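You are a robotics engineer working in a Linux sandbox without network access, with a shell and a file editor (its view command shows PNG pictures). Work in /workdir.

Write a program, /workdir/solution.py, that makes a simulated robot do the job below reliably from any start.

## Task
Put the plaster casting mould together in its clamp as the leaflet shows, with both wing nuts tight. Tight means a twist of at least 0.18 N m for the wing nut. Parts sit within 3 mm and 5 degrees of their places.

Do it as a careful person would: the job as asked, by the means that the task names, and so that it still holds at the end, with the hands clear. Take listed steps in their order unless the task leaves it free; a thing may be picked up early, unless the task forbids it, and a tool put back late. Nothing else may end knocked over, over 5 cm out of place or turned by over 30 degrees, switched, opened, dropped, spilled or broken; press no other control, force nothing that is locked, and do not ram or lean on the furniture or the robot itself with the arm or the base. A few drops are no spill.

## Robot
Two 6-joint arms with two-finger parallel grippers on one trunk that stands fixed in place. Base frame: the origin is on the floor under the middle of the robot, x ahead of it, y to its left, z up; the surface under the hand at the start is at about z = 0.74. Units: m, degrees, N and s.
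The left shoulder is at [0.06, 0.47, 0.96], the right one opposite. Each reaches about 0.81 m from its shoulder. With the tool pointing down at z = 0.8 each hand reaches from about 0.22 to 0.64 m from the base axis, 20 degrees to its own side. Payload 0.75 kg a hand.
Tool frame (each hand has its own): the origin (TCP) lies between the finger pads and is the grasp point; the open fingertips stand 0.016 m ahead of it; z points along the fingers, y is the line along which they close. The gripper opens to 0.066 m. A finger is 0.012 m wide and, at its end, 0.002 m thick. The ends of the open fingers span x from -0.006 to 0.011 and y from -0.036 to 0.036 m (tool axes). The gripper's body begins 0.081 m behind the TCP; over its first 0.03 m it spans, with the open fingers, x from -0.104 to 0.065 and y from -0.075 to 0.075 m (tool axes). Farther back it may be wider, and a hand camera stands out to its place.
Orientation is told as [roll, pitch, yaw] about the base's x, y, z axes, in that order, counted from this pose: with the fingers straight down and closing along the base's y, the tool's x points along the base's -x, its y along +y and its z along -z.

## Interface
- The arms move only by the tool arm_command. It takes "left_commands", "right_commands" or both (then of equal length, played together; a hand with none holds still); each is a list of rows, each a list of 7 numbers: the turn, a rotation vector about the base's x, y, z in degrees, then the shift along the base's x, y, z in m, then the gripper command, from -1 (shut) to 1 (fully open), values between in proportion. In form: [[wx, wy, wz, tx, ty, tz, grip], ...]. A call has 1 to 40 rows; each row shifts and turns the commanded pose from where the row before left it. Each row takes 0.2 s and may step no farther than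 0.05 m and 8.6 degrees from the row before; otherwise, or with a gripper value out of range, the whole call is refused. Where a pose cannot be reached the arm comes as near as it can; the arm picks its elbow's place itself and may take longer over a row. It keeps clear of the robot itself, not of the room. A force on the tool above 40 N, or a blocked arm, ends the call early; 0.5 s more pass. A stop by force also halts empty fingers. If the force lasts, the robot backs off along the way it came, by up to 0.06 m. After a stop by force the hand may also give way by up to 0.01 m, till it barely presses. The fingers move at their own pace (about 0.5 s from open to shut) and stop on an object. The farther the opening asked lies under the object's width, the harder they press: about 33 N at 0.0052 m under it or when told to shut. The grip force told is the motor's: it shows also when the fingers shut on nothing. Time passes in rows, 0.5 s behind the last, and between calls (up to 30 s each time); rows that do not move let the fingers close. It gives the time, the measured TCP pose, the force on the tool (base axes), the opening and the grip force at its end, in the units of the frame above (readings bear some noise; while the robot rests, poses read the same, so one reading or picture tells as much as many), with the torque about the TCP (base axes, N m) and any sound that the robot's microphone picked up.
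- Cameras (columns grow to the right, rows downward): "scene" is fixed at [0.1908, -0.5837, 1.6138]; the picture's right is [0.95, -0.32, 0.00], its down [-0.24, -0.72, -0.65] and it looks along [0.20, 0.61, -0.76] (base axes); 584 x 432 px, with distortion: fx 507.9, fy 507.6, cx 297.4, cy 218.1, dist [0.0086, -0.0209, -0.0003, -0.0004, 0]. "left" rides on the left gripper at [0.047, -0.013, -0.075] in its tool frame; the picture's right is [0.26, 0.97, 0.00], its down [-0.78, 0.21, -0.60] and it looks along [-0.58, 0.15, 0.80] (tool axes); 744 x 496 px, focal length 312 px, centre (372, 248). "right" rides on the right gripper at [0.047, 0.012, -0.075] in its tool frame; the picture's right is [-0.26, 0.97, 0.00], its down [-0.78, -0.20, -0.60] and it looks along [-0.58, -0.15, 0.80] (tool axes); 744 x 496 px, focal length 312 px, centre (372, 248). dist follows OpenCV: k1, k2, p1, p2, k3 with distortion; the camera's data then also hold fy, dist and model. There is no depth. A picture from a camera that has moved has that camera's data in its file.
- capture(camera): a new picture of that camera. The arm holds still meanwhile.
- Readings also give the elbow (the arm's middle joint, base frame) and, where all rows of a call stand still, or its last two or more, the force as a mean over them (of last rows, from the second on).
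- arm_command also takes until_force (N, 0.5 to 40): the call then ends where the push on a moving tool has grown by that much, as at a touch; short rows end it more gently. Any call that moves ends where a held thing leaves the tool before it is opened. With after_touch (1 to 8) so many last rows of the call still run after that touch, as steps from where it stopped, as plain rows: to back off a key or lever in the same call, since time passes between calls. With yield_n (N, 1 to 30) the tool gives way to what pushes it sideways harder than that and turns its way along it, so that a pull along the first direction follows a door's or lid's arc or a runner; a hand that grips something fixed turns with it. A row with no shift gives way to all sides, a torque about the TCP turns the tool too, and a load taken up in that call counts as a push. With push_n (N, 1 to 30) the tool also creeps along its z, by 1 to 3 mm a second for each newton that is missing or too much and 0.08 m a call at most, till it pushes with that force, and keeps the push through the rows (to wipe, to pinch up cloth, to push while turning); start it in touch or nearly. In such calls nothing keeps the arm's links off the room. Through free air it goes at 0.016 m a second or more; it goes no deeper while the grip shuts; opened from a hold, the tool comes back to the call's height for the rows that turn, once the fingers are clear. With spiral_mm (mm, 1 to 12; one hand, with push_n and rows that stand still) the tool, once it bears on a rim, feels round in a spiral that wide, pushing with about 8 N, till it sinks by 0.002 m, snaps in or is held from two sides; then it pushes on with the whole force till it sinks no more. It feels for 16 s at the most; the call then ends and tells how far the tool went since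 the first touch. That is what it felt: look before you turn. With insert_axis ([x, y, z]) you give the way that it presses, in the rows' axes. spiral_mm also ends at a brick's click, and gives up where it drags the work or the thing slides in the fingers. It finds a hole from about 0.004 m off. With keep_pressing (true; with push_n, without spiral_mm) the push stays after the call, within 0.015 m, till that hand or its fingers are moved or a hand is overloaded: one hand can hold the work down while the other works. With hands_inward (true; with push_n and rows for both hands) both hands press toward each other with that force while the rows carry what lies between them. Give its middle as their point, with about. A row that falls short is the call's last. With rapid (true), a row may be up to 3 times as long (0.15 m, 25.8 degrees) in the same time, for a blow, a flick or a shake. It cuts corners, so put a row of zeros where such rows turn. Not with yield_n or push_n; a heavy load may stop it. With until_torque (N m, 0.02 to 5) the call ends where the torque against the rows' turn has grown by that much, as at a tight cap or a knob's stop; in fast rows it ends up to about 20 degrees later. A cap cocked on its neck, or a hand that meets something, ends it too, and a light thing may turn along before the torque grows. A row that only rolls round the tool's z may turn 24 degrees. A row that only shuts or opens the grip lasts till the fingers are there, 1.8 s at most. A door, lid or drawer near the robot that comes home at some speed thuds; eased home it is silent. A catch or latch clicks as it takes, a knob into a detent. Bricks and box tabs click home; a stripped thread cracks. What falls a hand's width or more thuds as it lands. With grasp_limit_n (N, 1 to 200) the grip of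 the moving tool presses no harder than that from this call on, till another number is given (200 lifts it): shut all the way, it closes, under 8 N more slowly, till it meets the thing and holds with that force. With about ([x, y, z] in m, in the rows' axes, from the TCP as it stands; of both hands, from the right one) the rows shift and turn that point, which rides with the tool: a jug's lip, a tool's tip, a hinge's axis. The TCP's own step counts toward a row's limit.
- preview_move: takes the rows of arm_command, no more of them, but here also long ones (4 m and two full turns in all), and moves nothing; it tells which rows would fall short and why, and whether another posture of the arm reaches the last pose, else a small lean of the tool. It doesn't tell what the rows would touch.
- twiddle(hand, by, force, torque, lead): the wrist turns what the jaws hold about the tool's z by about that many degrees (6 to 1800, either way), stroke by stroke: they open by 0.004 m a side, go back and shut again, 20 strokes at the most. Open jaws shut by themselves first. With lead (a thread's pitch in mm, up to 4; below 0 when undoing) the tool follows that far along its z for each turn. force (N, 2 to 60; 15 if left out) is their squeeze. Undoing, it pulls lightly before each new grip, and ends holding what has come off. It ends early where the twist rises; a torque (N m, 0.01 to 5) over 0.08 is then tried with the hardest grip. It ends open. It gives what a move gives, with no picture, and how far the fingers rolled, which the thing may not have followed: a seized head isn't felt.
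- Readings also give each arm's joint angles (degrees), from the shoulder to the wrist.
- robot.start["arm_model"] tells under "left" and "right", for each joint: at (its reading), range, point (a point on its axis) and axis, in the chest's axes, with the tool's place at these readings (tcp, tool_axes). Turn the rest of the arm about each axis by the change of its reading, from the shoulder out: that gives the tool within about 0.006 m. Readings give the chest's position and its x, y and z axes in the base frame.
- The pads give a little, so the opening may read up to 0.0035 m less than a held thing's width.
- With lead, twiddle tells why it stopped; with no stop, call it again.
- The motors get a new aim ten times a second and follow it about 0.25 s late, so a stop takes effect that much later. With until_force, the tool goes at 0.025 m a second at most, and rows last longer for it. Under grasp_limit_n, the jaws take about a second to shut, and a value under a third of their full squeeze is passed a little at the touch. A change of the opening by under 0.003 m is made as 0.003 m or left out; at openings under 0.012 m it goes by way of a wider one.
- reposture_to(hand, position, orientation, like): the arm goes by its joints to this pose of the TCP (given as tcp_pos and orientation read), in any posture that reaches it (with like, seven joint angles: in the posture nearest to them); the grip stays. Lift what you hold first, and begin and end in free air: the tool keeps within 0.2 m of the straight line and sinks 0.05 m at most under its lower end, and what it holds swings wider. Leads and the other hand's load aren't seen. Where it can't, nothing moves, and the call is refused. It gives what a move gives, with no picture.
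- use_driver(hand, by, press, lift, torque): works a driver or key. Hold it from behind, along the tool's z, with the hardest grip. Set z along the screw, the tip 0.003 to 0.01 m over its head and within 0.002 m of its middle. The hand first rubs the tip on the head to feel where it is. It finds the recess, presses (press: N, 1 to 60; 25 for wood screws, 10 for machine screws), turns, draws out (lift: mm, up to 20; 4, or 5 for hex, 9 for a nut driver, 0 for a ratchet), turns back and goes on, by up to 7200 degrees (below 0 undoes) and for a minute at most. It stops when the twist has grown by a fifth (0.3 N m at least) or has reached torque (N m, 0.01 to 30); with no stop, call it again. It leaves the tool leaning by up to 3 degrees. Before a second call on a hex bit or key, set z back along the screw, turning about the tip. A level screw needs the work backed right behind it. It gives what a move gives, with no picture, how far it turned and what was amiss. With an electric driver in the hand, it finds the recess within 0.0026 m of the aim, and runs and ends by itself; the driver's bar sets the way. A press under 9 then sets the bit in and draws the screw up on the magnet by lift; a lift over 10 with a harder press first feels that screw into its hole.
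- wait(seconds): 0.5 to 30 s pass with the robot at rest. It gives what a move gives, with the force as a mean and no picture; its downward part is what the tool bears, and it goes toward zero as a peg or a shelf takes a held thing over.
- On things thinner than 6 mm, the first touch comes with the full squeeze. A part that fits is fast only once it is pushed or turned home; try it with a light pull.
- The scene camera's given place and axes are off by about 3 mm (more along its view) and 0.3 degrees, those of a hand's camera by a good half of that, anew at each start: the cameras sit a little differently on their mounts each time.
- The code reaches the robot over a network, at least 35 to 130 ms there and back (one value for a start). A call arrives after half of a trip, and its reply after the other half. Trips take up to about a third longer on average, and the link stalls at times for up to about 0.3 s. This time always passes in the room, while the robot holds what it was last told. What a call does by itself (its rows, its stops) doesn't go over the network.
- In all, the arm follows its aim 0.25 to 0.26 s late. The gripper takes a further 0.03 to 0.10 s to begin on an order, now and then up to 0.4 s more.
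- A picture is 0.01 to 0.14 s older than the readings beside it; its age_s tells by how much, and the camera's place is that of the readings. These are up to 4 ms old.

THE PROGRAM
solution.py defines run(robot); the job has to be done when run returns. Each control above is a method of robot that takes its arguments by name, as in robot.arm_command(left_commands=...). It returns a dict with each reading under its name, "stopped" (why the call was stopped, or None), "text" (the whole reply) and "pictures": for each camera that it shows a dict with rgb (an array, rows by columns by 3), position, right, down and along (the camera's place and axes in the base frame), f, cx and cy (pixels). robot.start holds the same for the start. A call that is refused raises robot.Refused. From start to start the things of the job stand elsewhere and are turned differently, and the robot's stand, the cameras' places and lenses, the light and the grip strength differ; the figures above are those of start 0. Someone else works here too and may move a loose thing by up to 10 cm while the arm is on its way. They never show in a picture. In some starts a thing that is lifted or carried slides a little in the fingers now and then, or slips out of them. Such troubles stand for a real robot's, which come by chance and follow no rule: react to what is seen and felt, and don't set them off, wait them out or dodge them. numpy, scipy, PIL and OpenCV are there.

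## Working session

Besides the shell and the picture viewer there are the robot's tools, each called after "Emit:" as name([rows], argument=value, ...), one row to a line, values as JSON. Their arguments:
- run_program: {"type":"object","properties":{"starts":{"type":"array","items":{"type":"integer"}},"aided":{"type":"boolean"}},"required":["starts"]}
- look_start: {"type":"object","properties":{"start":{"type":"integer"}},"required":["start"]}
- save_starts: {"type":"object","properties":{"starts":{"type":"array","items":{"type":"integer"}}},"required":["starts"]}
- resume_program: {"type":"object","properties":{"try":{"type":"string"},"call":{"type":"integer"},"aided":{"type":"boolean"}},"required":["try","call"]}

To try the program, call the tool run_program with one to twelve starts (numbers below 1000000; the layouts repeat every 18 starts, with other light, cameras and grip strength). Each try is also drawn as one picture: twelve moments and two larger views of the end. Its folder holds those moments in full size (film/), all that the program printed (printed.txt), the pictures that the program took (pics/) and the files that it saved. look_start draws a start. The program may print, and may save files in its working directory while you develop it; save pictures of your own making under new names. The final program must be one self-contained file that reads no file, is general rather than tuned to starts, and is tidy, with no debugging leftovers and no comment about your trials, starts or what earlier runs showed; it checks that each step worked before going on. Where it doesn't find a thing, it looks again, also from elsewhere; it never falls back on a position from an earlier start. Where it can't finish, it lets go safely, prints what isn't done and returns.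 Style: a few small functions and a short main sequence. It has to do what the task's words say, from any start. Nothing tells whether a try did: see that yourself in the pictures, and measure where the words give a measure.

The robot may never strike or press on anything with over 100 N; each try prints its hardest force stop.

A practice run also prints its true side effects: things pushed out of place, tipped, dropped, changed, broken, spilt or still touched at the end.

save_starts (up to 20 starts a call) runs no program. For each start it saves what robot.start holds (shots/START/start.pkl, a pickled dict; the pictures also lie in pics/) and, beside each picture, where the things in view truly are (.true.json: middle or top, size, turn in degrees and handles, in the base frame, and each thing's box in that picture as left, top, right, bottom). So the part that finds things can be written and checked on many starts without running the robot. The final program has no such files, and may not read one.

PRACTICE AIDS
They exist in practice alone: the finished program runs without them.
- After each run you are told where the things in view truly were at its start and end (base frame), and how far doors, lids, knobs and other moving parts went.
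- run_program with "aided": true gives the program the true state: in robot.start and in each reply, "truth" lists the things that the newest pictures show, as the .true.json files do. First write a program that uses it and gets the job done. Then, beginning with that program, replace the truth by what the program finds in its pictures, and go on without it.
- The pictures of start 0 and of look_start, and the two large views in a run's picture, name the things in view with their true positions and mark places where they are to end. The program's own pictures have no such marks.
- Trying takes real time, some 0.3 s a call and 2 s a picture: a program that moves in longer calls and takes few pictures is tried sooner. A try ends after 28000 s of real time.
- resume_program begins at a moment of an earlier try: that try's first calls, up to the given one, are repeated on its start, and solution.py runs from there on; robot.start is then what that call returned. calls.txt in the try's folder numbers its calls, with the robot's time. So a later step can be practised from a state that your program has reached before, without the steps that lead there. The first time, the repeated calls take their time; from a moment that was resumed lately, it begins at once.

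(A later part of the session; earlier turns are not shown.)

```bash
cd /workdir; cat src/p1_shapes.py src/p2_vision.py
```

```text
"""Put the casting mould together in its clamp and tighten both wing nuts.

Models of the parts are fitted to the edges in the pictures. The same fit calibrates the arms,
so every pick and every placing is steered by what the hand's camera has just seen.
Lengths are in mm and angles in degrees; heights count from the table top.
"""
from collections import namedtuple
from contextlib import suppress
from functools import lru_cache
from itertools import islice, product

import cv2
import numpy as np
from numpy.linalg import inv, norm
from scipy.spatial.transform import Rotation

TABLE_HEIGHT = 740
TABLE, PLASTER, PINE, TEAK, STEEL, SHADE, BLACK, ROOM = range(8)


class Trouble(Exception):
    """A step that could not be done."""


# ---------------------------------------------------------------- poses

def unit(v):
    return v / np.maximum(norm(v, axis=-1, keepdims=True), 1e-12)


def shift(x=0.0, y=0.0, z=0.0):
    T = np.eye(4)
    T[:3, 3] = x, y, z
    return T


def twist(v):
    """The pose for a shift and a rotation vector."""
    T = shift(*v[:3])
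    T[:3, :3] = cv2.Rodrigues(np.radians(v[3:]))[0]
    return T


def untwist(T):
    return np.r_[T[:3, 3], Rotation.from_matrix(T[:3, :3]).as_rotvec(degrees=True)]


def turn(axis, angle):
    return twist(np.eye(6)[3 + "xyz".index(axis)] * angle)


def bearing(v):
    return np.degrees(np.arctan2(v[1], v[0]))


def carry(T, points):
    return points @ T[:3, :3].T + T[:3, 3]


def upright(T):
    """The nearest pose that stands on the table."""
    return shift(*T[:2, 3]) @ turn("z", bearing([T[0, 0] + T[1, 1], T[1, 0] - T[0, 1]]))


def lever(points):
    """How points move under a small twist about the origin."""
    swing = np.radians(np.cross(np.eye(3), points[..., None, :])).swapaxes(-1, -2)
    return np.concatenate([np.broadcast_to(np.eye(3), swing.shape), swing], -1)


def adjoint(T):
    """Takes a small twist in the frame T to one about the origin."""
    R = T[:3, :3]
    return np.block([[R, -lever(T[:3, 3])[:, 3:] @ R], [np.zeros((3, 3)), R]])


DOWN = turn("y", 180)


# ---------------------------------------------------------------- shapes

class Block:
    """A convex solid between two polygons, less its holes."""

    def __init__(self, low, high, stuff=None, holes=()):
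        self.low, self.high = low, high = np.array(low, float), np.array(high, float)
        self.stuff, self.holes = stuff, holes
        caps = [np.cross(p, np.roll(p, -1, 0)).sum(0) for p in (low, high)]
        normals = unit(np.vstack([np.cross(np.roll(low, -1, 0) - low, high - low), *caps]))
        on = np.vstack([low, low[0], high[0]])
        self.normals = normals * np.sign(((on - (low + high).mean(0) / 2) * normals).sum(1))[:, None]
        self.offsets = (self.normals * on).sum(1)

    def gap(self, points):
        """Roughly how far points lie outside the solid."""
        outside = (points @ self.normals.T - self.offsets).max(-1)
        return np.max([outside] + [-hole.gap(points) for hole in self.holes], 0)

    def span(self, origin, rays, grow=0.0):
        """Where rays enter and leave the solid, and the normals there."""
        slope = rays @ self.normals.T
        slope[np.abs(slope) < 1e-9] = 1e-9
        t = (self.offsets + grow - self.normals @ origin) / slope
        enter, leave = np.where(slope < 0, t, -1e4), np.where(slope > 0, t, 1e4)
        return enter.max(1), leave.min(1), self.normals[enter.argmax(1)], self.normals[leave.argmin(1)]

    def edges(self, step):
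        """Rows of point, direction and, on a curved wall, the normals on either side."""
        k = len(self.low)
        pair = np.c_[self.normals[:k], np.roll(self.normals[:k], 1, 0)]
        curved = (pair[:, :3] * pair[:, 3:]).sum(1, keepdims=True) > 0.9
        start = np.vstack([self.low, self.high, self.low])
        along = np.vstack([np.roll(self.low, -1, 0), np.roll(self.high, -1, 0), self.high]) - start
        counts = np.maximum(1, np.round(norm(along, axis=1) / step)).astype(int)
        i = np.repeat(np.arange(3 * k), counts)
        share = np.concatenate([(np.arange(n) + 0.5) / n for n in counts])[:, None]
        return np.c_[start[i] + share * along[i], unit(along)[i], np.vstack([0 * pair, 0 * pair, pair * curved])[i]]


class Shape:
    """Blocks, with points along their edges. A block of no material only marks room to keep out of."""

    def __init__(self, *blocks, step=3.0):
        self.blocks, self.step = blocks, step
        rows = [(b, np.vstack([c.edges(step) for c in (b, *b.holes)])) for b in blocks if b.stuff is not None]
        self.edges = np.vstack([e[b.gap(e[:, :3]) < 0.03] for b, e in rows])
        self.points = self.edges[:, :3]
        self.centre = (self.points.min(0) + self.points.max(0)) / 2
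        self.radius = norm(self.points - self.centre, axis=1).max() + step
        (x0, y0, z0), (x1, y1, _) = self.points.min(0), self.points.max(0)
        self.sole = np.array(rect(x0, x1, y0, y1, z0))

    def gap(self, points):
        points = points[norm(points - self.centre, axis=1) < self.radius + 30]
        return min(block.gap(points).min(initial=30) for block in self.blocks)


def clearance(shape, T, other, other_T):
    """Roughly the least distance between two shapes, up to 30 mm."""
    if norm(carry(T, shape.centre) - carry(other_T, other.centre)) > shape.radius + other.radius + 30:
        return 30
    between = inv(T) @ other_T
    return min(shape.gap(carry(between, other.points)), other.gap(carry(inv(between), shape.points)))


def rect(x0, x1, y0, y1, z):
    return [[x1, y0, z], [x1, y1, z], [x0, y1, z], [x0, y0, z]]


def box(x0, x1, y0, y1, z0, z1, stuff=BLACK, holes=()):
    return Block(rect(x0, x1, y0, y1, z0), rect(x0, x1, y0, y1, z1), stuff, holes)


def square(a, b, z0, z1, stuff=None, holes=()):
    return Block(rect(-a, a, -a, a, z0), rect(-b, b, -b, b, z1), stuff, holes)


def cone(r0, r1, z0, z1, stuff=None, holes=(), x=0, y=0, n=32):
    a = np.arange(n) * 2 * np.pi / n
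    low, high = (np.c_[x + r * np.cos(a), y + r * np.sin(a), np.full(n, z)] for r, z in ((r0, z0), (r1, z1)))
    return Block(low, high, stuff, holes)


def mitred(inner, outer, z):
    return [(outer, outer, z), (-outer, outer, z), (-inner, inner, z), (inner, inner, z)]


BOARD_TOP, FOOT_FLOOR, SIDE_HEIGHT, RECESS, COLLAR_HEIGHT, BAR_HEIGHT = 18, 14, 70, 6, 22, 12
ROD_Y, ROD_TOP = 85, 145
CAVITY = cone(22, 31, 0, SIDE_HEIGHT)
WING = np.array([(9.8, 1), (14.4, 5.4), (19.6, 11.5), (19.4, 16.3), (18.5, 18.4), (15.8, 20.3), (10.8, 18.6), (7.1, 10.7)])
SHAPES = {
    "clamp": Shape(
        box(-78, 78, -115.2, 115.2, 0, 16.7, PINE),
        Block(rect(-78, 78, -115.2, 115.2, 16.7), rect(-76.7, 76.7, -113.9, 113.9, BOARD_TOP), PINE),
        square(67.7, 67.7, BOARD_TOP, 23.5, TEAK, [square(57, 57, BOARD_TOP, 22), square(57, 58.7, 22, 23.5)]),
        *[cone(3.6, 3.6, 24.8, ROD_TOP - 0.5, STEEL, y=y, n=24) for y in (ROD_Y, -ROD_Y)],
        *[cone(7.3, 7.3, BOARD_TOP, 24.8, STEEL, y=y, n=6) for y in (ROD_Y, -ROD_Y)], step=4),
    "leaflet": Shape(
        Block(rect(0, 2, -210, 210, 0), rect(148, 150, -210, 210, 257), PLASTER),
        Block(rect(0, 200, -210, 210, 0), rect(148, 200, -210, 210, 257)), step=10),
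    "foot": Shape(
        square(56, 56, 0, 19.8, PLASTER, [square(45.5, 45.5, FOOT_FLOOR, 18), square(45.5, 47.5, 18, 19.8)]),
        cone(20.8, 20.8, FOOT_FLOOR, 27, PLASTER), cone(20.8, 19, 27, 29, PLASTER)),
    "side": Shape(
        Block(mitred(15.56, 44.8, 0), mitred(21.83, 44.8, 68.9), PLASTER, [CAVITY]),
        Block(mitred(21.83, 44.8, 68.9), mitred(21.93, 43.8, SIDE_HEIGHT), PLASTER, [CAVITY])),
    "collar": Shape(square(56, 56, 0, COLLAR_HEIGHT, PLASTER, [
        square(47.5, 45.5, 0, 2), square(45.5, 45.5, 2, RECESS), cone(30, 34, RECESS, COLLAR_HEIGHT)])),
    "bar": Shape(box(-24.9, 24.9, -103, 103, 0, BAR_HEIGHT, TEAK, [
        cone(14.9, 14.9, 0, BAR_HEIGHT), *[cone(4.6, 4.6, 0, BAR_HEIGHT, y=y, n=16) for y in (ROD_Y, -ROD_Y)]])),
    "nut": Shape(
        cone(9.6, 7.6, 0, 10.6, SHADE, [cone(4.4, 4.4, 0, 10.6, n=16)], n=24),
        *[Block(*(np.c_[np.full(len(WING), x), s * WING[:, 0], WING[:, 1]] for x in (-1.8, 1.8)), SHADE)
          for s in (1, -1)], step=2),
}
TABLE_TOP = Shape(box(-500, 1500, -1500, 1500, -50, 0, TABLE), step=1000), np.eye(4)
FOREARM_SHAPE = Shape(box(0, 190, -22, 22, -15, 15), box(190, 320, -38, 38, -22, 22), step=8)
FINGER = [(16.4, -1.6, 8.3, 0.2, 1.7), (-30, -17.7, 17.6, 4.5, 22), (-75, -29, 26.6, 8.7, 27)]


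@lru_cache(None)
def fingers(width):
    """Both fingers in the tool's frame, from the tips back."""
    outlines = [[rect(x0, x1, s * (width / 2 + inner), s * (width / 2 + outer), z)
                 for z, x0, x1, inner, outer in FINGER] for s in (1, -1)]
    return Shape(*[Block(a, b, BLACK) for finger in outlines for a, b in zip(finger, finger[1:])])


@lru_cache(None)
def gripper(width, hand):
    """The fingers with the gripper's body, its cameras and the wrist."""
    camera = -12 if hand == "left" else 12
    return Shape(*fingers(width).blocks, box(-30, 25, -76, 76, -105, -75), box(-104, -35, -22, 22, -128, -82),
                 box(25, 62, camera - 11, camera + 11, -100, -66), cone(33, 33, -215, -105, n=8), step=6)


# ---------------------------------------------------------------- what is known, and how well

STATES = 120
FIRM = np.zeros(6)


def tipped(T):
    return T[2, 2] < 0.5


def flat(spread, angle, T=np.eye(4)):
    """The doubt about a thing that rests on the table at T; one that has tipped over may lie askew."""
    return np.r_[spread * norm(T[:2, :3], axis=0), angle * (np.ones(3) if tipped(T) else np.array([0, 0, 1]))]


def loose(spread, angle):
    return np.repeat([spread, angle], 3)


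class Belief:
    """One Gaussian over the errors of all frames."""

    def __init__(self):
        self.mean, self.cov, self.used = np.zeros(STATES), np.zeros((STATES, STATES)), 0

    def claim(self):
        self.used += 6
        return slice(self.used - 6, self.used)

    def restart(self, i, doubt):
        self.mean[i] = self.cov[i] = self.cov[:, i] = 0
        self.cov[i, i] = np.diag(np.square(doubt))


class Frame:
    """An uncertain pose, relative to a parent frame or to the table."""

    def __init__(self, belief):
        self.belief, self.i, self.anchor, self.parent = belief, belief.claim(), None, None

    def put(self, pose, doubt, parent=None):
        self.anchor, self.parent = pose, parent
        self.belief.restart(self.i, doubt)
        return self

    def drift(self, doubt, about=np.eye(4)):
        root = adjoint(about) * doubt
        self.belief.cov[self.i, self.i] += root @ root.T

    def rattle(self, play, kept=0.85):
        """Forget a share of what was learnt about a frame that has only so much play."""
        self.belief.mean[self.i] *= kept
        self.belief.cov[self.i] *= kept
        self.belief.cov[:, self.i] *= kept
        self.drift(play * np.sqrt(1 - kept ** 2))

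    def local(self):
        return self.anchor @ twist(self.belief.mean[self.i])

    def pose(self):
        return self.parent.pose() @ self.local() if self.parent else self.local()

    def sway(self):
        """The frame's twist for a change of each state."""
        sway = self.parent.sway() if self.parent else np.zeros((6, STATES))
        sway[:, self.i] += adjoint(self.pose())
        return sway


class Thing(Frame):
    def __init__(self, belief, kind):
        super().__init__(belief)
        self.kind, self.shape = kind, SHAPES.get(kind)
        self.lost, self.fell, self.score, self.seat, self.origin = True, False, None, None, None

    def middle(self):
        return carry(self.pose(), self.shape.centre)

    def lose(self):
        """It has fallen: it is somewhere below, and may have tipped over."""
        self.put(upright(self.pose()), flat(20, 20))
        self.lost, self.fell, self.seat = True, True, None


# ---------------------------------------------------------------- pictures

def ramp(x, middle, width):
    return np.clip((x - middle) / width + 0.5, 0, 1)


def classify(rgb):
    """For each pixel, how much it looks like each material; the table sets the white balance."""
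    log = np.log(cv2.GaussianBlur(rgb, (0, 0), 0.6) + 8)
    red, blue, light = log[..., 0] - log[..., 1], log[..., 2] - log[..., 1], log[..., 1]
    table = (red + blue < -0.14) & (red < -0.04) & (light > 3.9)
    usual = [np.median(c[table]) for c in (red, blue, light)] if table.mean() > 0.01 else (-0.14, -0.12, 5.0)
    red, blue, light = red - usual[0], blue - usual[1], light - usual[2]
    lit, green = ramp(light, -0.95, 0.4), 1 - ramp(red, 0.07, 0.07)
    wood = ramp(red - blue, 0.26, 0.16) * ramp(red, 0.12, 0.08)
    teak = np.maximum(ramp(red + 0.35 * blue, 0.33, 0.1), ramp(-light, 0.75, 0.3) * ramp(red - blue, 0.55, 0.2))
    grey = (1 - wood) * (1 - green)
    steel = (1 - wood) * np.maximum((1 - green) * ramp(light, -0.3, 0.3), ramp(light, 0.3, 0.2))
    shade = 1 - ramp(light, -0.3, 0.3)
    return np.dstack([green * lit, grey * ramp(light, -0.5, 0.4), wood * (1 - teak) * lit,
                      wood * teak * ramp(light, -1.6, 0.4), steel, shade, (1 - lit) * (1 - wood),
                      np.full_like(lit, 0.5)]).astype(np.float32)


def camera_pose(picture):
    u, _, v = np.linalg.svd(np.array([picture["right"], picture["down"], picture["along"]]).T)
    T = shift(*(1000 * np.array(picture["position"]) - [0, 0, TABLE_HEIGHT]))
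    T[:3, :3] = u @ v
    return T


def sample(image, pixels):
    pixels = pixels.astype(np.float32)
    return cv2.remap(image, pixels[..., 0], pixels[..., 1], cv2.INTER_LINEAR, borderMode=cv2.BORDER_REPLICATE)


def cast(bodies, origin, rays):
    """What each ray meets first: its distance, normal, material and body."""
    n = len(rays)
    depth = -origin[2] / np.minimum(rays[:, 2], -0.05)
    normal, who = np.tile([0.0, 0.0, 1.0], (n, 1)), np.full(n, -1)
    stuff = np.where(np.abs(origin[0] + rays[:, 0] * depth - 600) < 380, TABLE, ROOM)
    for k, (shape, T) in enumerate(bodies):
        start, local = carry(inv(T), origin), rays @ T[:3, :3]
        near = np.flatnonzero(norm(np.cross(shape.centre - start, local), axis=1) < shape.radius)
        for block in (b for b in shape.blocks if len(near) and b.stuff is not None):
            enter, leave, facing, _ = block.span(start, local[near])
            hit = (0 < enter) & (enter < np.minimum(leave, depth[near]))
            i, enter, leave, facing = near[hit], enter[hit], leave[hit], facing[hit]
            spans = [hole.span(start, local[i], 0.02) for hole in block.holes]
            for into, out, _, wall in spans + spans[-2::-1]:
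                through = (into <= enter) & (enter < out)
                enter[through], facing[through] = out[through], -wall[through]
            hit = enter < np.minimum(leave, depth[i])
            i = i[hit]
            depth[i], normal[i], stuff[i], who[i] = enter[hit], facing[hit] @ T[:3, :3].T, block.stuff, k
    stuff[(stuff == SHADE) & (normal[:, 2] > 0.7)] = STEEL
< truncated lines 359-390 >
...) & (pixels < self.size - 4)).all(-1)

    def at(self, pixels):
        x, y = np.moveaxis(np.clip(pixels.round().astype(int), 0, self.size - 1), -1, 0)
        return y, x


class Outline:
    """The edges of a thing that a view should show, with the materials on either side."""

    def __init__(self, view, thing, most=400):
        T, eye = thing.pose(), view.camera.pose()[:3, 3]
        edges = thing.shape.edges
        local = edges[:, :3] - carry(inv(T), eye)
        edges = edges[(edges[:, 6:9] * local).sum(1) * (edges[:, 9:] * local).sum(1) <= 0]
        edges = edges[view.contains(view.project(carry(T, edges[:, :3])))]
        stride = 1 + len(edges) // (3 * most)
        edges = edges[::stride]
        points, along = carry(T, edges[:, :3]), edges[:, 3:6] @ T[:3, :3].T
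        distance, rays = norm(points - eye, axis=1), unit(points - eye)
        across, pixel = unit(np.cross(along, rays)), 1 / view.focal[0]
        beside = unit(rays + np.stack([-across, across]) * pixel)
        met = cast(view.bodies(), eye, beside.reshape(-1, 3))
        depth, normal, stuff, who = (m.reshape(2, len(points), *m.shape[1:]) for m in met)
        off = ((eye + beside * depth[..., None] - points) * normal).sum(-1)
        slack, curved = 2 + 6 * pixel * distance, edges[:, 6:].any(1)
        on = (np.abs(off) < 0.1 + (0.3 + 3 * curved) * pixel * distance) & (np.abs(depth - distance) < slack * (1 + 2 * curved))
        crease = on.all(0) & (((normal[1] - normal[0]) * across).sum(1) < 0)
        step = ((normal[0] * normal[1]).sum(1) < 0.85) | (np.abs(depth[0] - depth[1]) > 2 + slack)
        shows = ((on & (who == view.known().index(thing))).any(0) & (on | (depth > distance)).all(0)
                 & ((stuff[0] != stuff[1]) | (step & ~crease & (stuff[0] != BLACK))))
        self.view, self.thing, self.points, self.sides = view, thing, points[shows], stuff[:, shows]
        self.lengths = stride * thing.shape.step * norm(np.cross(along, rays), axis=1)[shows]
        self.rise = (normal[1, :, 2] - normal[0, :, 2])[shows]
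        self.pixels = view.project(self.points)
        self.motion = np.stack([view.project(self.points + e / 100) - self.pixels for e in np.eye(3)], -1) * 100
        tangent, outward = (np.einsum("nij,nj->ni", self.motion, v[shows]) for v in (along, across))
        self.normals = unit(outward - unit(tangent) * (unit(tangent) * outward).sum(1, keepdims=True))
        self.contour = (self.sides[0] != self.sides[1]) & (self.sides != ROOM).all(0)

    def jacobian(self):
        return self.motion @ lever(self.points) @ (self.thing.sway() - self.view.camera.sway())

    def match(self, reach):
        """How far along its normal each edge really lies, and how sure that is."""
        if not len(self.points):
            return np.zeros(0), np.zeros(0)
        t = np.arange(-2 * int(2.5 * reach + 4), 2 * int(2.5 * reach + 4) + 1) / 2
        line = self.pixels[:, None] + self.normals[:, None] * t[:, None]
        tangent = (self.normals[:, ::-1] * [1, -1])[:, None]
        colour = sum(sample(self.view.rgb, line + s * tangent) for s in (-1.2, 0, 1.2)) / 3
        change = np.roll(colour, -2, 1) - np.roll(colour, 2, 1)
        strength, stuff, k = norm(change, axis=2) / 1.73, sample(self.view.stuff, line), np.arange(len(line))
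        sure = strength ** 2 / (strength ** 2 + 64) * (strength + 30) / (strength + 60)
        for side, roll in zip(self.sides, (4, -4)):
            black = stuff[..., BLACK] * ~np.isin(side, (BLACK, SHADE))[:, None]
            sure *= np.roll((0.05 + stuff[k, :, side]) * (1 - 0.9 * black), roll, 1)
        shaded = (self.sides[0] == self.sides[1]) & (np.abs(self.rise) > 0.5) & (self.thing.kind != "side")
        shaded_wrongly = shaded[:, None] & (change.sum(2) * self.rise[:, None] < 0)
        peak = (strength >= np.roll(strength, 1, 1)) & (strength > np.roll(strength, -1, 1)) & (np.abs(t) < t[-1] - 2)
        sure *= peak * np.where(shaded_wrongly, 0.1, 1)
        j = (sure * np.exp(-0.5 * (t / reach) ** 2)).argmax(1).clip(1, len(t) - 2)
        a, b, c = (strength[k, j + d] for d in (-1, 0, 1))
        return t[j] + np.clip(0.25 * (a - c) / np.minimum(a - 2 * b + c, -1e-6), -0.5, 0.5), sure[k, j]

    def contrast(self, moves, blur):
        """For each trial move of the pixels, how well the contour parts the right materials."""
        stuff = self.view.blurred(blur)
        (a, b), normals = self.sides[:, self.contour], self.normals[self.contour]
        pixels = (self.pixels + moves)[:, self.contour]
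        before, behind = self.view.at(pixels - blur * normals), self.view.at(pixels + blur * normals)
        right, wrong = (stuff[(*before, i)] * stuff[(*behind, j)] for i, j in ((a, b), (b, a)))
        return (right - wrong).sum(1) / (len(a) + 10)


def lock_on(view, thing, cov):
    """Move the states, within the doubt cov, till the thing's contour lies on its picture."""
    random, belief = np.random.default_rng(0), thing.belief
    values, vectors = np.linalg.eigh(cov)
    root = vectors * np.sqrt(np.maximum(values, 0))
    for _ in range(8):
        outline = Outline(view, thing, 100)
        if outline.contour.sum() < 10:
            return
        jacobian = outline.jacobian()
        spread = np.sqrt(np.square(np.einsum("ni,nij->nj", outline.normals, jacobian) @ root).sum(1).mean())
        if spread < 1.5:
            return
        trials = random.normal(size=(1000, STATES)) @ root.T
        moves = (trials @ jacobian.reshape(-1, STATES).T).reshape(len(trials), -1, 2)
        best = np.argsort(-outline.contrast(moves, int(np.clip(spread / 2, 1, 12))))[:10]
        belief.mean += trials[best].mean(0)
        root = root * 0.55


def refine(view, thing, mean, cov, reaches=(4, 3, 2, 1.5, 1.2)):
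    """Fit the states to the thing's edges and to what was believed before; gives the doubt that is left."""
    for reach in reaches:
        outline = Outline(view, thing)
        offset, sure = outline.match(reach)
        weight = sure * (sure > 0.1) / (1 + (offset / (0.6 * reach)) ** 2) ** 2
        weight *= 4 / max(1, weight.sum() / 50)
        slope = np.einsum("ni,nij->nj", outline.normals, outline.jacobian())
        left = np.linalg.solve(np.eye(STATES) + cov @ slope.T @ (slope * weight[:, None]), cov)
        thing.belief.mean = mean + left @ slope.T @ (weight * (offset + slope @ (thing.belief.mean - mean)))
    return (left + left.T) / 2


def mismatch(view, thing, outline):
    """The share of a thing's picture that shows bare table, or plaster where the table should show through a hole."""
    T, eye = thing.pose(), view.camera.pose()[:3, 3]
    pixels = np.random.default_rng(0).uniform(outline.pixels.min(0), outline.pixels.max(0), (800, 2))
    rays, seen = view.rays(pixels), view.stuff[view.at(pixels)]
    _, _, expected, who = cast(view.bodies(), eye, rays)
    enter, leave, _, _ = thing.shape.blocks[0].span(carry(inv(T), eye), rays @ T[:3, :3])
    inside = (who == view.known().index(thing)) & (expected != SHADE) & (expected != STEEL)
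    return (seen[inside, TABLE].sum() + seen[(enter < leave) & (expected == TABLE), PLASTER].sum()) / (inside.sum() + 20)


def borne_out(view, thing):
    """A thing's outline, how well the picture shows each of its edges, and which of them no hand hides."""
    outline = Outline(view, thing)
    dark = np.array([view.stuff[(*view.at(outline.pixels + s * outline.normals), BLACK)] > 0.5 for s in (-3, 3)])
    offset, sure = outline.match(1.5)
    tolerance = 1 + 0.5 * view.focal[0] / norm(thing.middle() - view.camera.pose()[:3, 3])
    return outline, ramp(sure, 0.15, 0.2) * (np.abs(offset) < tolerance), ~dark.all(0) & ~(dark & (outline.sides == TABLE)).any(0)


def agreement(view, thing, share=0.25, inner=False):
    """From 0 to 1, how well the picture bears out a thing's contour or its inner edges; None if too little shows."""
    outline, shown, clear = borne_out(view, thing)
    for counts in [clear & (outline.contour != inner)] + [clear] * (thing.parent is not None):
        if counts.sum() >= 15 and outline.lengths[counts].sum() >= share * 4 * thing.shape.radius:
            return shown[counts].mean() * np.clip(1.12 - 3 * mismatch(view, thing, outline), 0, 1)
    return None


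def evidence(view, thing):
    """The length of a thing's edges that a picture shows, less what speaks against them; it ranks rival poses."""
    outline, shown, clear = borne_out(view, thing)
    if not clear.any():
        return 0
    return outline.lengths[clear] @ (shown[clear] - 0.35) - 10 * thing.shape.radius * mismatch(view, thing, outline)


TRUSTED = 0.5


def fit(view, thing):
    """Move the states so that a thing fits its picture; gives the doubt that would be left."""
    mean, cov = thing.belief.mean.copy(), thing.belief.cov
    lock_on(view, thing, cov)
    return refine(view, thing, mean, cov)


def measure(view, thing):
    """Learn from a thing's edges, unless they disagree with the picture; gives the agreement."""
    belief = thing.belief
    if agreement(view, thing, share=0.1) is None:
        return None
    mean = belief.mean.copy()
    left = fit(view, thing)
    score = agreement(view, thing)
    if (score or 0) >= TRUSTED:
        belief.cov = left
    else:
        belief.mean = mean
    return score


def measure_from(views, thing, poses, doubt, about=np.eye(4)):
    """Fit a thing afresh from several poses in its parent's frame; gives whether a clearly better fit was found and kept."""
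    belief = thing.belief
    mean, cov, now = belief.mean, belief.cov, sum(evidence(view, thing) for view in views)
    fits = [(now + 0.1 * abs(now) + 0.15 * thing.shape.radius, thing.anchor, mean, cov)]
    for T in poses:
        belief.mean, belief.cov = mean.copy(), cov.copy()
        thing.put(T, FIRM, thing.parent).drift(doubt, about)
        for view in views:
            belief.cov = fit(view, thing)
        fits.append((sum(evidence(view, thing) for view in views), thing.anchor, belief.mean, belief.cov))
    _, thing.anchor, belief.mean, belief.cov = max(fits, key=lambda f: f[0])
    thing.score = max(agreement(view, thing) or 0 for view in views)
    return belief.mean is not mean


WORK_AREA = np.array([(220, -700), (820, 750)])
SYMMETRY = {"clamp": 180, "leaflet": 360, "foot": 90, "side": 360, "collar": 90, "bar": 180, "nut": 180}
NEEDED = {"clamp": 0.55, "leaflet": 0.55, "foot": 0.75, "side": 0.75, "collar": 0.62, "bar": 0.75, "nut": 0.75}
INNER_SLACK = {"foot": 0.15, "collar": 0.45}  # Only their inner edges tell these two apart.
FALLEN = {"side": [shift(z=44.8) @ turn("x", -90), shift(z=-15.5) @ turn("x", 84.9)], "nut": [shift(z=9.4) @ turn("y", 100.7)]}
Lead = namedtuple("Lead", "score kind place")


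def unexplained(view, shape):
    """Spots on the table where a shape's material shows and no known thing does, with their areas."""
    eye, shows = view.camera.pose()[:3, 3], view.stuff[..., shape.blocks[0].stuff] > 0.5
    if shape is SHAPES["nut"]:
        _, blobs, stats, _ = cv2.connectedComponentsWithStats(shows.astype(np.uint8))
        shows &= stats[blobs, cv2.CC_STAT_AREA] < (50 * view.focal[0] / eye[2]) ** 2
    pixels = 2 * np.argwhere(shows[::2, ::2])[:, ::-1]
    rays = view.rays(pixels)
    distance = (shape.centre[2] - eye[2]) / np.minimum(rays[:, 2], -0.01)
    spots, areas = eye[:2] + rays[:, :2] * distance[:, None], (2 * distance / view.focal[0]) ** 2
    keep = np.flatnonzero(((spots > WORK_AREA[0]) & (spots < WORK_AREA[1])).all(1))
    keep = keep[cast(view.bodies(), eye, rays[keep])[3] < 0]
    return spots[keep], areas[keep]


def guesses(view, thing, rest):
    """Likely poses of a thing that rests on the table in a certain way, the best first."""
    shape, eye = thing.shape, view.camera.pose()[:3, 3]
    cell = np.clip(1.2 * shape.radius, 40, 100)
    spots, areas = unexplained(view, shape)
    cells, index = np.unique(spots // cell, axis=0, return_inverse=True)
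    steps = np.linspace(-0.6 * cell, 0.6 * cell, 25)
    grid = np.array([(x, y, 0) for x in steps for y in steps])
    yaws = range(0, 360 if tipped(rest) else SYMMETRY[thing.kind], 10)
    yaws = range(-18, 19, 3) if thing.kind in ("clamp", "leaflet") else yaws
    found = []
    for middle in (cells[np.bincount(index.ravel(), areas, len(cells)) > 0.04 * cell ** 2] + 0.5) * cell:
        blur = int(np.clip(0.06 * cell * view.focal[0] / norm(np.r_[middle, 0] - eye), 1, 12))
        for yaw in yaws:
            T = shift(*middle) @ turn("z", yaw) @ shift(*-carry(rest, shape.centre)[:2]) @ rest
            outline = Outline(view, thing.put(T, FIRM), 60)
            scores = outline.contrast(np.einsum("nij,gj->gni", outline.motion, grid), blur)
            found.append((scores.max(), shift(*grid[scores.argmax()]) @ T))
    thing.anchor, kept = None, []
    for score, T in sorted(found, key=lambda f: -f[0]):
        if score > 0.2 and sum(norm(carry(T, shape.centre) - carry(K, shape.centre)) < cell / 3 for K in kept) < 3:
            kept.append(T)
    return kept[:24]


def try_pose(view, thing, T):
    """Fit a thing alone, from a guess; gives how well it agrees, and its pose."""
    belief = thing.belief
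    thing.put(T, flat(0.1 * thing.shape.radius, 6, T))
    own = np.zeros((STATES, STATES))
    own[thing.i, thing.i] = belief.cov[thing.i, thing.i]
    mean = belief.mean.copy()
    lock_on(view, thing, own / 4)
    refine(view, thing, mean, own, (3, 2, 1.2))
    score, T = agreement(view, thing, share=0.5) or 0, thing.pose()
    if thing.kind in INNER_SLACK:
        score = min(score, (agreement(view, thing, inner=True) or 0) + INNER_SLACK[thing.kind])
    thing.anchor = None
    return score, T


def apart(shape, T, other, other_T):
    return clearance(shape, T, other, other_T) > -3 and norm(carry(T, shape.centre) - carry(other_T, other.centre)) > 18


def search(view, things):
    """Find lost things of one kind on the table, and note near misses as leads.

    Those that stay lost keep the place where they were.
    """
    if not things:
        return
    first, before = things[0], [(t, None if t.anchor is None else t.pose()) for t in things]
    for thing in things:
        thing.put(None, FIRM)
    rests = [np.eye(4)] + FALLEN.get(first.kind, []) * any(thing.fell for thing in things)
    fits = [try_pose(view, first, T) for rest in rests for T in guesses(view, first, rest)]
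    for score, T in sorted(fits, key=lambda f: -f[0]):
        if before and all(apart(first.shape, T, *body) for body in view.bodies()):
            if score <= NEEDED[first.kind]:
                view.leads.append(Lead(score, first.kind, carry(T, first.shape.centre)))
                continue
            before.sort(key=lambda b: 150 if b[1] is None else norm((b[1] - T)[:3, 3]))
            thing = before.pop(0)[0].put(T, flat(20, 4, T))
            thing.lost, thing.score = False, score if first.kind == "leaflet" else measure(view, thing)
    for thing, T in before:
        thing.put(T, FIRM if T is None else flat(6, 4, T))
```

```bash
cd /workdir; sed -n 140,180p src/p2_vision.py; cat src/p3_arm.py src/p4_cell.py
```

```text
            hit = enter < np.minimum(leave, depth[i])
            i = i[hit]
            depth[i], normal[i], stuff[i], who[i] = enter[hit], facing[hit] @ T[:3, :3].T, block.stuff, k
    stuff[(stuff == SHADE) & (normal[:, 2] > 0.7)] = STEEL
    return depth, normal, stuff, who


class View:
    """A picture with its camera and the things that may show in it."""

    def __init__(self, picture, camera, things):
        self.camera, self.things, self.leads = camera, things, []
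        self.rgb = picture["rgb"].astype(np.float32)
        self.stuff = stuff = classify(self.rgb)
        self.blurred = lru_cache(5)(lambda blur: cv2.GaussianBlur(stuff, (0, 0), blur / 2.5))
        self.size = np.array(self.rgb.shape[1::-1])
        self.focal = np.array([picture["f"], picture.get("fy", picture["f"])])
        self.centre, self.dist = np.array([picture["cx"], picture["cy"]]), picture.get("dist", np.zeros(5))

    def known(self):
        return [thing for thing in self.things if thing.anchor is not None]

    def bodies(self):
        return [(thing.shape, thing.pose()) for thing in self.known()]

    def project(self, points):
        local = carry(inv(self.camera.pose()), points)
        xy = local[..., :2] / np.maximum(local[..., 2:], 1)
        r2 = np.minimum((xy * xy).sum(-1, keepdims=True), 1.5)
        return self.centre + self.focal * xy * (1 + self.dist[0] * r2 + self.dist[1] * r2 * r2)

    def rays(self, pixels):
        return unit(np.c_[(pixels - self.centre) / self.focal, np.ones(len(pixels))]) @ self.camera.pose()[:3, :3].T

    def contains(self, pixels):
        return ((pixels > 3) & (pixels < self.size - 4)).all(-1)

    def at(self, pixels):
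        x, y = np.moveaxis(np.clip(pixels.round().astype(int), 0, self.size - 1), -1, 0)
        return y, x



# ---------------------------------------------------------------- the arms

SHOULDER = {"left": np.array([60, 470, 220]), "right": np.array([60, -470, 220])}
SIGNS = {"left": np.array([-1, 1, 1, -1, 1, -1]), "right": np.ones(6)}
LINKS = [(0, 0, 0), (0, 0, 0), (60, 0, 300), (300, 0, 0), (0, 0, 0), (0, 0, 0)]
JOINT_AXES = "zyyxyx"
UPPER_ARM, FOREARM, HAND, REACH = np.hypot(60, 300), 300, 199.7, 603
LIMITS = np.array([(-120, -80, 20, -165, 12, -165), (120, 68, 165, 165, 120, 165)])
STOPS = np.array([(-175, -104, 18, -174, 5, -174), (175, 69.8, 177, 174, 125.5, 174)])
FRICTION = np.array([0.2, 0.6, 0.15, 0, 0, 0])
WIDEST, TIP = 66, np.array([3.4, 0, 16])
LEVEL = np.array([1, 1, 0.35])


def links(hand, q):
    """The frames of the six joints and of the tool."""
    frames = [shift(*SHOULDER[hand])]
    for link, axis, angle in zip(LINKS, JOINT_AXES, SIGNS[hand] * q - [0, 0, 90, 0, 0, 0]):
        frames.append(frames[-1] @ shift(*link) @ turn(axis, angle))
    return frames[1:] + [frames[-1] @ turn("y", 90) @ shift(z=HAND)]


def wrist(hand, T):
    return T[..., :3, 3] - HAND * T[..., :3, 2] - SHOULDER[hand]


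def joints(hand, T):
    """The joint angles for one tool pose or for many."""
    w = wrist(hand, T)
    d = np.minimum(norm(w, axis=-1), UPPER_ARM + FOREARM - 0.5)
    swing, rise = np.arctan2(w[..., 1], w[..., 0]), np.arctan2(w[..., 2], norm(w[..., :2], axis=-1))
    upper, lower = (np.arccos((a * a + d * d - b * b) / (2 * a * d)) for a, b in ((UPPER_ARM, FOREARM), (FOREARM, UPPER_ARM)))
    shoulder, pitch = np.arctan2(300, 60) - rise - upper, lower - rise
    x = np.stack([np.cos(swing) * np.cos(pitch), np.sin(swing) * np.cos(pitch), -np.sin(pitch)], -1)
    y = np.stack([-np.sin(swing), np.cos(swing), 0 * swing], -1)
    M = np.stack([x, y, np.cross(x, y)], -2) @ T[..., :3, :3]
    angles = [swing, shoulder, pitch + np.pi / 2 - shoulder, np.arctan2(M[..., 1, 2], -M[..., 2, 2]),
              np.arccos(M[..., 0, 2].clip(-1, 1)), np.arctan2(M[..., 0, 1], -M[..., 0, 0])]
    return SIGNS[hand] * np.degrees(np.stack(angles, -1))


def between(A, B, steps):
    """Poses along the straight way from A to B."""
    return [A @ twist(untwist(inv(A) @ B) * (k + 1) / steps) for k in range(steps)]


class Linkage(Frame):
    """Where the joint readings put the tool; its states are the errors of those readings."""

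    def __init__(self, belief, hand):
        super().__init__(belief)
        self.hand, self.q = hand, None
        belief.restart(self.i, np.array([1, 1, 2, 2, 2, 2.5]))

    def frames(self):
        return links(self.hand, self.q + self.belief.mean[self.i])

    def pose(self):
        return self.frames()[-1]

    def sway(self):
        sway = np.zeros((6, STATES))
        columns = [adjoint(T)[:, 3 + "xyz".index(axis)] for T, axis in zip(self.frames(), JOINT_AXES)]
        sway[:, self.i] = np.array(columns).T * SIGNS[self.hand]
        return sway


class Arm:
    """Moves one tool to true poses, making up for friction and for the errors of the readings."""

    def __init__(self, robot, belief, hand):
        self.robot, self.hand, self.load = robot, hand, None
        self.linkage = Linkage(belief, hand)
        self.tool = Frame(belief).put(np.eye(4), FIRM, self.linkage)
        self.fingers = Thing(belief, "fingers").put(np.eye(4), FIRM, self.tool)
        self.read(robot.start)
        self.mount = inv(links(hand, self.linkage.q)[-1]) @ camera_pose(robot.start["pictures"][hand])
        self.camera = Frame(belief).put(self.mount, loose(1.8, 0.2), self.tool)
        self.command, self.heading, self.opening, self.in_step = self.linkage.q, np.zeros(6), WIDEST, False
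        self.seen_at = np.zeros(6)

    def read(self, reply):
        T = shift(*(1000 * np.array(reply[self.hand + "_tcp_pos"]) - [0, 0, TABLE_HEIGHT]))
        roll, pitch, yaw = reply[self.hand + "_orientation"]
        self.linkage.q = joints(self.hand, T @ turn("z", yaw) @ turn("y", pitch) @ turn("x", roll) @ DOWN)
        self.width, self.reply = 1000 * reply[self.hand + "_gripper_width"], reply
        self.fingers.shape = fingers(round(self.width, 1))

    def aim(self, T):
        """The joint readings at which the tool truly is at T."""
        return joints(self.hand, T @ inv(self.tool.local())) - self.linkage.belief.mean[self.linkage.i]

    def true(self, q):
        return links(self.hand, q + self.linkage.belief.mean[self.linkage.i])[-1] @ self.tool.local()

    def reaches(self, T):
        q = self.aim(T)
        return (norm(wrist(self.hand, T), axis=-1) <= REACH + 0.5) & ((q > LIMITS[0]) & (q < LIMITS[1])).all(-1)

    def body(self, T, opening):
        """The hand at T and the forearm behind it, as shapes with their poses."""
        return [(gripper(round(opening), self.hand), T), (FOREARM_SHAPE, links(self.hand, joints(self.hand, T))[2])]

    def viewpoint(self, point, distance, tilt, roll=0, swing=0):
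        """The tool pose from which the camera sees a point, clear of the fingers."""
        return (shift(*point) @ turn("z", swing + bearing(point - SHOULDER[self.hand])) @ turn("y", -tilt)
                @ turn("z", roll) @ DOWN @ shift(*-carry(self.mount, distance * unit(np.array([0, -0.4, 1])))))

    def within_reach(self, T):
        """T, drawn level toward the shoulder as far as needed."""
        w = wrist(self.hand, T)
        excess = max(0, norm(w[:2]) - np.sqrt(max(0, (REACH - 2) ** 2 - w[2] ** 2)))
        return shift(*(-excess * unit(w[:2]))) @ T

    def rows(self, goal, pace):
        """Rows that take the command to the joint angles goal."""
        for count in range(1, 400):
            poses = [links(self.hand, q)[-1] for q in np.linspace(self.command, goal, count + 1)]
            steps = np.array([np.r_[untwist(B @ inv(A))[3:], (B - A)[:3, 3] / 1000] for A, B in zip(poses, poses[1:])])
            roll_only = np.allclose(goal[:5], self.command[:5])
            if (norm(steps[:, :3], axis=1).max() <= pace * (23 if roll_only else 8.4)
                    and norm(steps[:, 3:], axis=1).max() <= pace * 0.048):
                break
        self.command = goal
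        return [[*map(float, step), self.opening * 2 / WIDEST - 1] for step in steps]

    def send(self, rows, **options):
        """Play rows; gives whether the arm got through them."""
        for k in range(0, len(rows), 40):
            self.read(self.robot.arm_command(**{self.hand + "_commands": rows[k:k + 40]}, **options))
            astray = k + 40 >= len(rows) and np.abs(self.command - self.linkage.q).max() > 8
            dropped = self.load and self.width < 0.8
            if self.reply["stopped"] or "push_n" in options or astray or dropped:
                self.command, self.heading, self.in_step = self.linkage.q, np.zeros(6), False
                if dropped:
                    thing, self.load = self.load, None
                    thing.lose()
                    raise Trouble(f"the {thing.kind} has slipped out of the hand")
                return False
        return True

    def follow(self, path, pace=0.8):
        """Pass through a list of joint readings; a joint that turns back first takes up its friction."""
        rows, at = [], self.linkage.q
        sag = self.command - at - FRICTION * self.heading
        for q in path:
            self.heading = np.where(np.abs(q - at) > 0.08, np.sign(q - at), self.heading)
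            rows += self.rows((q + sag + FRICTION * self.heading).clip(*STOPS), pace)
            at = q
        return self.send(rows)

    def slide(self, *goals):
        """Go straight from pose to pose; a push that the hand exerts is kept."""
        poses = [self.tool.pose(), *goals]
        return self.follow([self.aim(T) for A, B in zip(poses, goals) for T in between(A, B, int(1 + norm((B - A)[:3, 3]) // 8))])

    def miss(self, goal, points):
        """How far points of the tool are from where goal has them; height counts less."""
        return (carry(goal, points) - carry(self.tool.pose(), points)) * LEVEL

    def correct(self, goal, points):
        """One step toward goal; the wrist does the fine part."""
        step = self.aim(goal) - self.linkage.q
        step[:3] *= np.abs(step[:3]) > (0.25, 0.15, 0.4)
        slope = lever(carry(self.tool.pose(), points)) @ self.linkage.sway()[:, self.linkage.i]
        slope = (slope * LEVEL[:, None]).reshape(-1, 6)
        left, own = self.miss(goal, points).ravel() - slope @ step, slope[:, 3:]
        step[3:] += np.linalg.solve(own.T @ own + 0.2 * len(points) * np.eye(3), own.T @ left).clip(-1.5, 1.5)
        self.follow([self.linkage.q + step * [1, 1, 1, 0.75, 0.75, 0.75]])

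    def settle(self, goal, points, tolerance):
        """Go straight to a pose and correct till the points are in place; gives whether they came near."""
        self.slide(goal)
        for k in range(8):
            miss = norm(self.miss(goal, points), axis=1).max()
            if miss < tolerance * (1 + k / 10) or k == 7 or self.reply["stopped"]:
                return miss < 2 * tolerance
            self.correct(goal, points)

    def grip(self, opening):
        self.opening = float(opening)
        self.send(self.rows(self.command, 1) * 2)

    def synchronise(self):
        """In free air, make the robot's commanded pose known again after a stop."""
        if not self.in_step:
            self.command, self.heading, self.in_step = self.linkage.q, np.zeros(6), True
            with suppress(self.robot.Refused):
                self.read(self.robot.reposture_to(
                    hand=self.hand, position=self.reply[self.hand + "_tcp_pos"],
                    orientation=self.reply[self.hand + "_orientation"], like=self.reply[self.hand + "_joint angles"]))


# ---------------------------------------------------------------- looking and moving about

KINDS = ["clamp", "leaflet", "foot", "collar", "bar", "side", "side", "side", "side", "nut", "nut"]
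PARKED = np.array([65, -20, 105, 0, 95, 0])
PLAY = {"foot": flat(0.7, 0.5), "side": flat(0.4, 0.4), "collar": flat(0.5, 0.4),
        "bar": np.array([0.7, 0.7, 0.2, 0.2, 0.2, 0.4]), "nut": np.array([0.15, 0.15, 0.4, 0.2, 0.2, 6])}
SLIP = np.array([1, 0.4, 1, 1, 1.5, 1.2])


class Cell:
    """The robot and everything that it knows of its table."""

    def __init__(self, robot):
        self.robot, self.belief = robot, Belief()
        self.things = [Thing(self.belief, kind) for kind in KINDS]
        self.clamp, self.foot, self.parts = self.things[0], self.things[2], self.things[2:]
        self.margin, self.reserved = 5, []
        self.arms = [Arm(robot, self.belief, hand) for hand in SHOULDER]
        self.scene = Frame(self.belief).put(camera_pose(robot.start["pictures"]["scene"]), loose(3, 0.3))

    def capture(self, arm):
        if arm is None:
            return View(self.robot.capture(camera="scene")["pictures"]["scene"], self.scene, self.things)
        picture = self.robot.capture(camera=arm.hand)["pictures"][arm.hand]
        arm.linkage.q = joints(arm.hand, camera_pose(picture) @ inv(arm.mount))
        if np.abs(arm.linkage.q - arm.seen_at).max() > 0.05:
            arm.tool.put(np.eye(4), loose(0.7, 0.15), arm.linkage)
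            arm.linkage.drift(np.full(6, 0.06))
        arm.seen_at = arm.linkage.q
        return View(picture, arm.camera, self.things + [a.fingers for a in self.arms])

    def other(self, arm):
        return self.arms[arm is self.arms[0]]

    def look(self, arm=None, seek=()):
        """Take a picture and bring what is known up to date; search it for lost things of the kinds in seek."""
        view = self.capture(arm)
        if arm and not arm.load:
            measure(view, arm.fingers)
        for thing in sorted(view.known(), key=lambda t: t.parent is not None and not t.seat):
            if thing.kind in ("leaflet", "fingers"):
                continue
            if thing.seat:
                thing.rattle(PLAY[thing.kind])
            elif thing.parent is None and thing is not self.clamp:
                thing.drift(flat(1.5, 1.5, thing.pose()))
            thing.score = measure(view, thing)
            if thing.seat and thing.kind == "nut" and arm and (thing.score or 1) < 0.7:
                measure_from([view], thing, [thing.local() @ turn("z", a) for a in range(0, 180, 15)], PLAY["nut"])
            if thing.score is not None and thing.parent is None and thing is not self.clamp:
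                thing.lost = thing.score < TRUSTED
        moved = {t.kind for t in self.things if t.lost and t.score is not None}
        for kind in sorted(moved | set(seek), key=KINDS.index):
            search(view, [t for t in self.things if t.kind == kind and t.lost])
        return view

    def obstacles(self, but=()):
        held = [arm.load for arm in self.arms]
        return self.reserved + [(t.shape, t.pose()) for t in self.things
                                if t.anchor is not None and t not in held and t not in but]

    def room(self, arm, T, obstacles):
        """The least distance of the hand, with what it holds, from the obstacles."""
        moving = arm.body(T, max(arm.width, arm.opening))
        if arm.load:
            moving.append((arm.load.shape, T @ arm.load.local()))
        return min(clearance(*body, *obstacle) for body in moving for obstacle in obstacles + [TABLE_TOP])

    def way(self, arm, goal, level):
        """Joint readings that lead up to a level, across and down to goal."""
        legs = []
        for T in (arm.tool.pose(), goal):
            rise = max(0, level - T[2, 3])
            legs.append([arm.aim(T)] + [arm.aim(arm.within_reach(shift(z=z) @ T)).clip(*STOPS)
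                                        for z in np.linspace(0, rise, 2 + int(rise // 25))[1:] if rise])
        a, b = legs[0][-1], legs[1][-1]
        count = 2 + int((np.abs(b - a) / [3.5, 3.5, 5, 7, 7, 7]).max())
        return legs[0][1:] + list(np.linspace(a, b, count))[1:] + legs[1][-2::-1]

    def travel(self, arm, goal, margin=22):
        """Go to a pose by the lowest way that is clear, or else by the clearest."""
        arm.synchronise()
        other = self.other(arm)
        obstacles, ends = self.obstacles() + other.body(other.tool.pose(), other.opening), [arm.tool.pose(), goal]
        tight = [self.room(arm, T, obstacles) - 2 for T in ends]

        def spare(q):
            T = arm.true(q)
            needed = min(margin, *(room + 0.1 * norm(untwist(inv(E) @ T)) for room, E in zip(tight, ends)))
            return self.room(arm, T, obstacles) - needed

        best = -np.inf, None
        for level in (0, 90, 130, 170, 210, 250, 290, 340):
            path = self.way(arm, goal, level)
            least = min(0, *map(spare, path))
            best = max(best, (least - level / 200, path), key=lambda b: b[0])
            if least == 0:
                break
        path, careful = best[1], 0
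        while careful < len(path) and self.room(arm, arm.true(path[-1 - careful]), obstacles) < margin + 5:
            careful += 1
        split = len(path) - careful
        for part, pace in ((path[:split], 0.65 if arm.load else 0.9), (path[split:], 0.25)):
            if not arm.follow(part, pace):
                raise Trouble("the arm was stopped on its way")

    def park(self, but=None):
        for arm in self.arms:
            if arm is not but and np.abs(arm.linkage.q - PARKED).max() > 5:
                self.travel(arm, arm.true(PARKED))

    def look_at(self, arm, point, distance, roll=0, tilt=0, seek=()):
        """Look at a point from above, or as nearly so as the arm reaches."""
        self.park(but=arm)
        for lean in range(tilt, 70, 5):
            T = arm.viewpoint(point, distance, lean, roll)
            if arm.reaches(T) and self.room(arm, T, self.obstacles()) > 25:
                self.travel(arm, T)
                return self.look(arm, seek)
        return None

    def watch(self, arm, thing, pose, tools):
        """Bring the other hand's camera to where it best sees a thing at a pose while arm works at these tool poses."""
        watcher, points = self.other(arm), carry(pose, thing.shape.points[::7])
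        obstacles = self.obstacles(but=[thing]) + [body for T in tools for body in arm.body(T, arm.opening)]
        best, watcher.opening = (np.inf, None), WIDEST
        for distance, tilt, swing in product((230, 270, 320, 380), (25, 40, 55), (-30, -15, 0, 15, 30)):
            T = watcher.viewpoint(carry(pose, thing.shape.centre) * [1, 1, 0.8], distance, tilt, swing=swing)
            cost = distance / 100 + ((tilt - 40) / 25) ** 2 + (swing / 50) ** 2
            if cost < best[0] and watcher.reaches(T) and self.room(watcher, T, obstacles) > 28:
                eye = (T @ watcher.mount)[:3, 3]
                hidden = cast(obstacles, eye, unit(points - eye))[0] < norm(points - eye, axis=1) - 2
                best = min(best, (cost + 4 * hidden.mean(), T), key=lambda b: b[0])
        if best[1] is not None:
            self.travel(watcher, best[1])

    def nearest_arm(self, point):
        return min(self.arms, key=lambda arm: norm(SHOULDER[arm.hand] - point))

    def find(self, things):
        """Look for lost things with the scene camera, then with the hands: at any leads, and all over the table."""
        def missing():
            return {thing.kind for thing in things if thing.lost}

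        def visits(lead):
            return sum(norm(lead.place - place) < 40 for place in visited)

        if not missing():
            return
        leads, visited = [Lead(0.7, t.kind, t.middle()) for t in things if t.lost and t.anchor is not None], []
        leads += [Lead(0.36, None, np.array([x, y, 0])) for y in (-150, -400, 100, 350, 550) for x in (400, 620)]
        self.park()
        view = self.look(seek=missing())
        while missing() and len(visited) < 26:
            found = [thing.middle() for thing in self.parts if not thing.lost]
            leads = [lead for lead in leads + (view.leads if view else [])
                     if not lead.kind or lead.kind in missing() and all(norm(lead.place - p) > 25 for p in found)]
            lead = max(leads, key=lambda lead: lead.score - 0.2 * visits(lead))
            distance, roll = min(330, 170 + 1.5 * SHAPES[lead.kind or "clamp"].radius), (0, 70, -70)[visits(lead) % 3]
            view = self.look_at(self.nearest_arm(lead.place), lead.place, distance, roll, 10, missing())
            visited.append(lead.place)
        for thing in things:
            if thing.lost:
                thing.put(None, FIRM)

    def survey(self):
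        """Find the clamp, calibrate both arms on it, and find the parts."""
        self.park()
        self.look(seek=KINDS)
        self.find([self.clamp])
        if self.clamp.lost:
            raise Trouble("the clamp was not found")
        for arm in self.arms:
            good = 0
            for distance, roll, tilt in ((380, 0, 0), (320, 50, 0), (300, -50, 20), (350, 90, 0), (330, -20, 10)):
                if good < 3 and self.look_at(arm, self.clamp.pose()[:3, 3], distance, roll, tilt, seek=KINDS):
                    good += (self.clamp.score or 0) >= TRUSTED
        self.find(self.parts)
```

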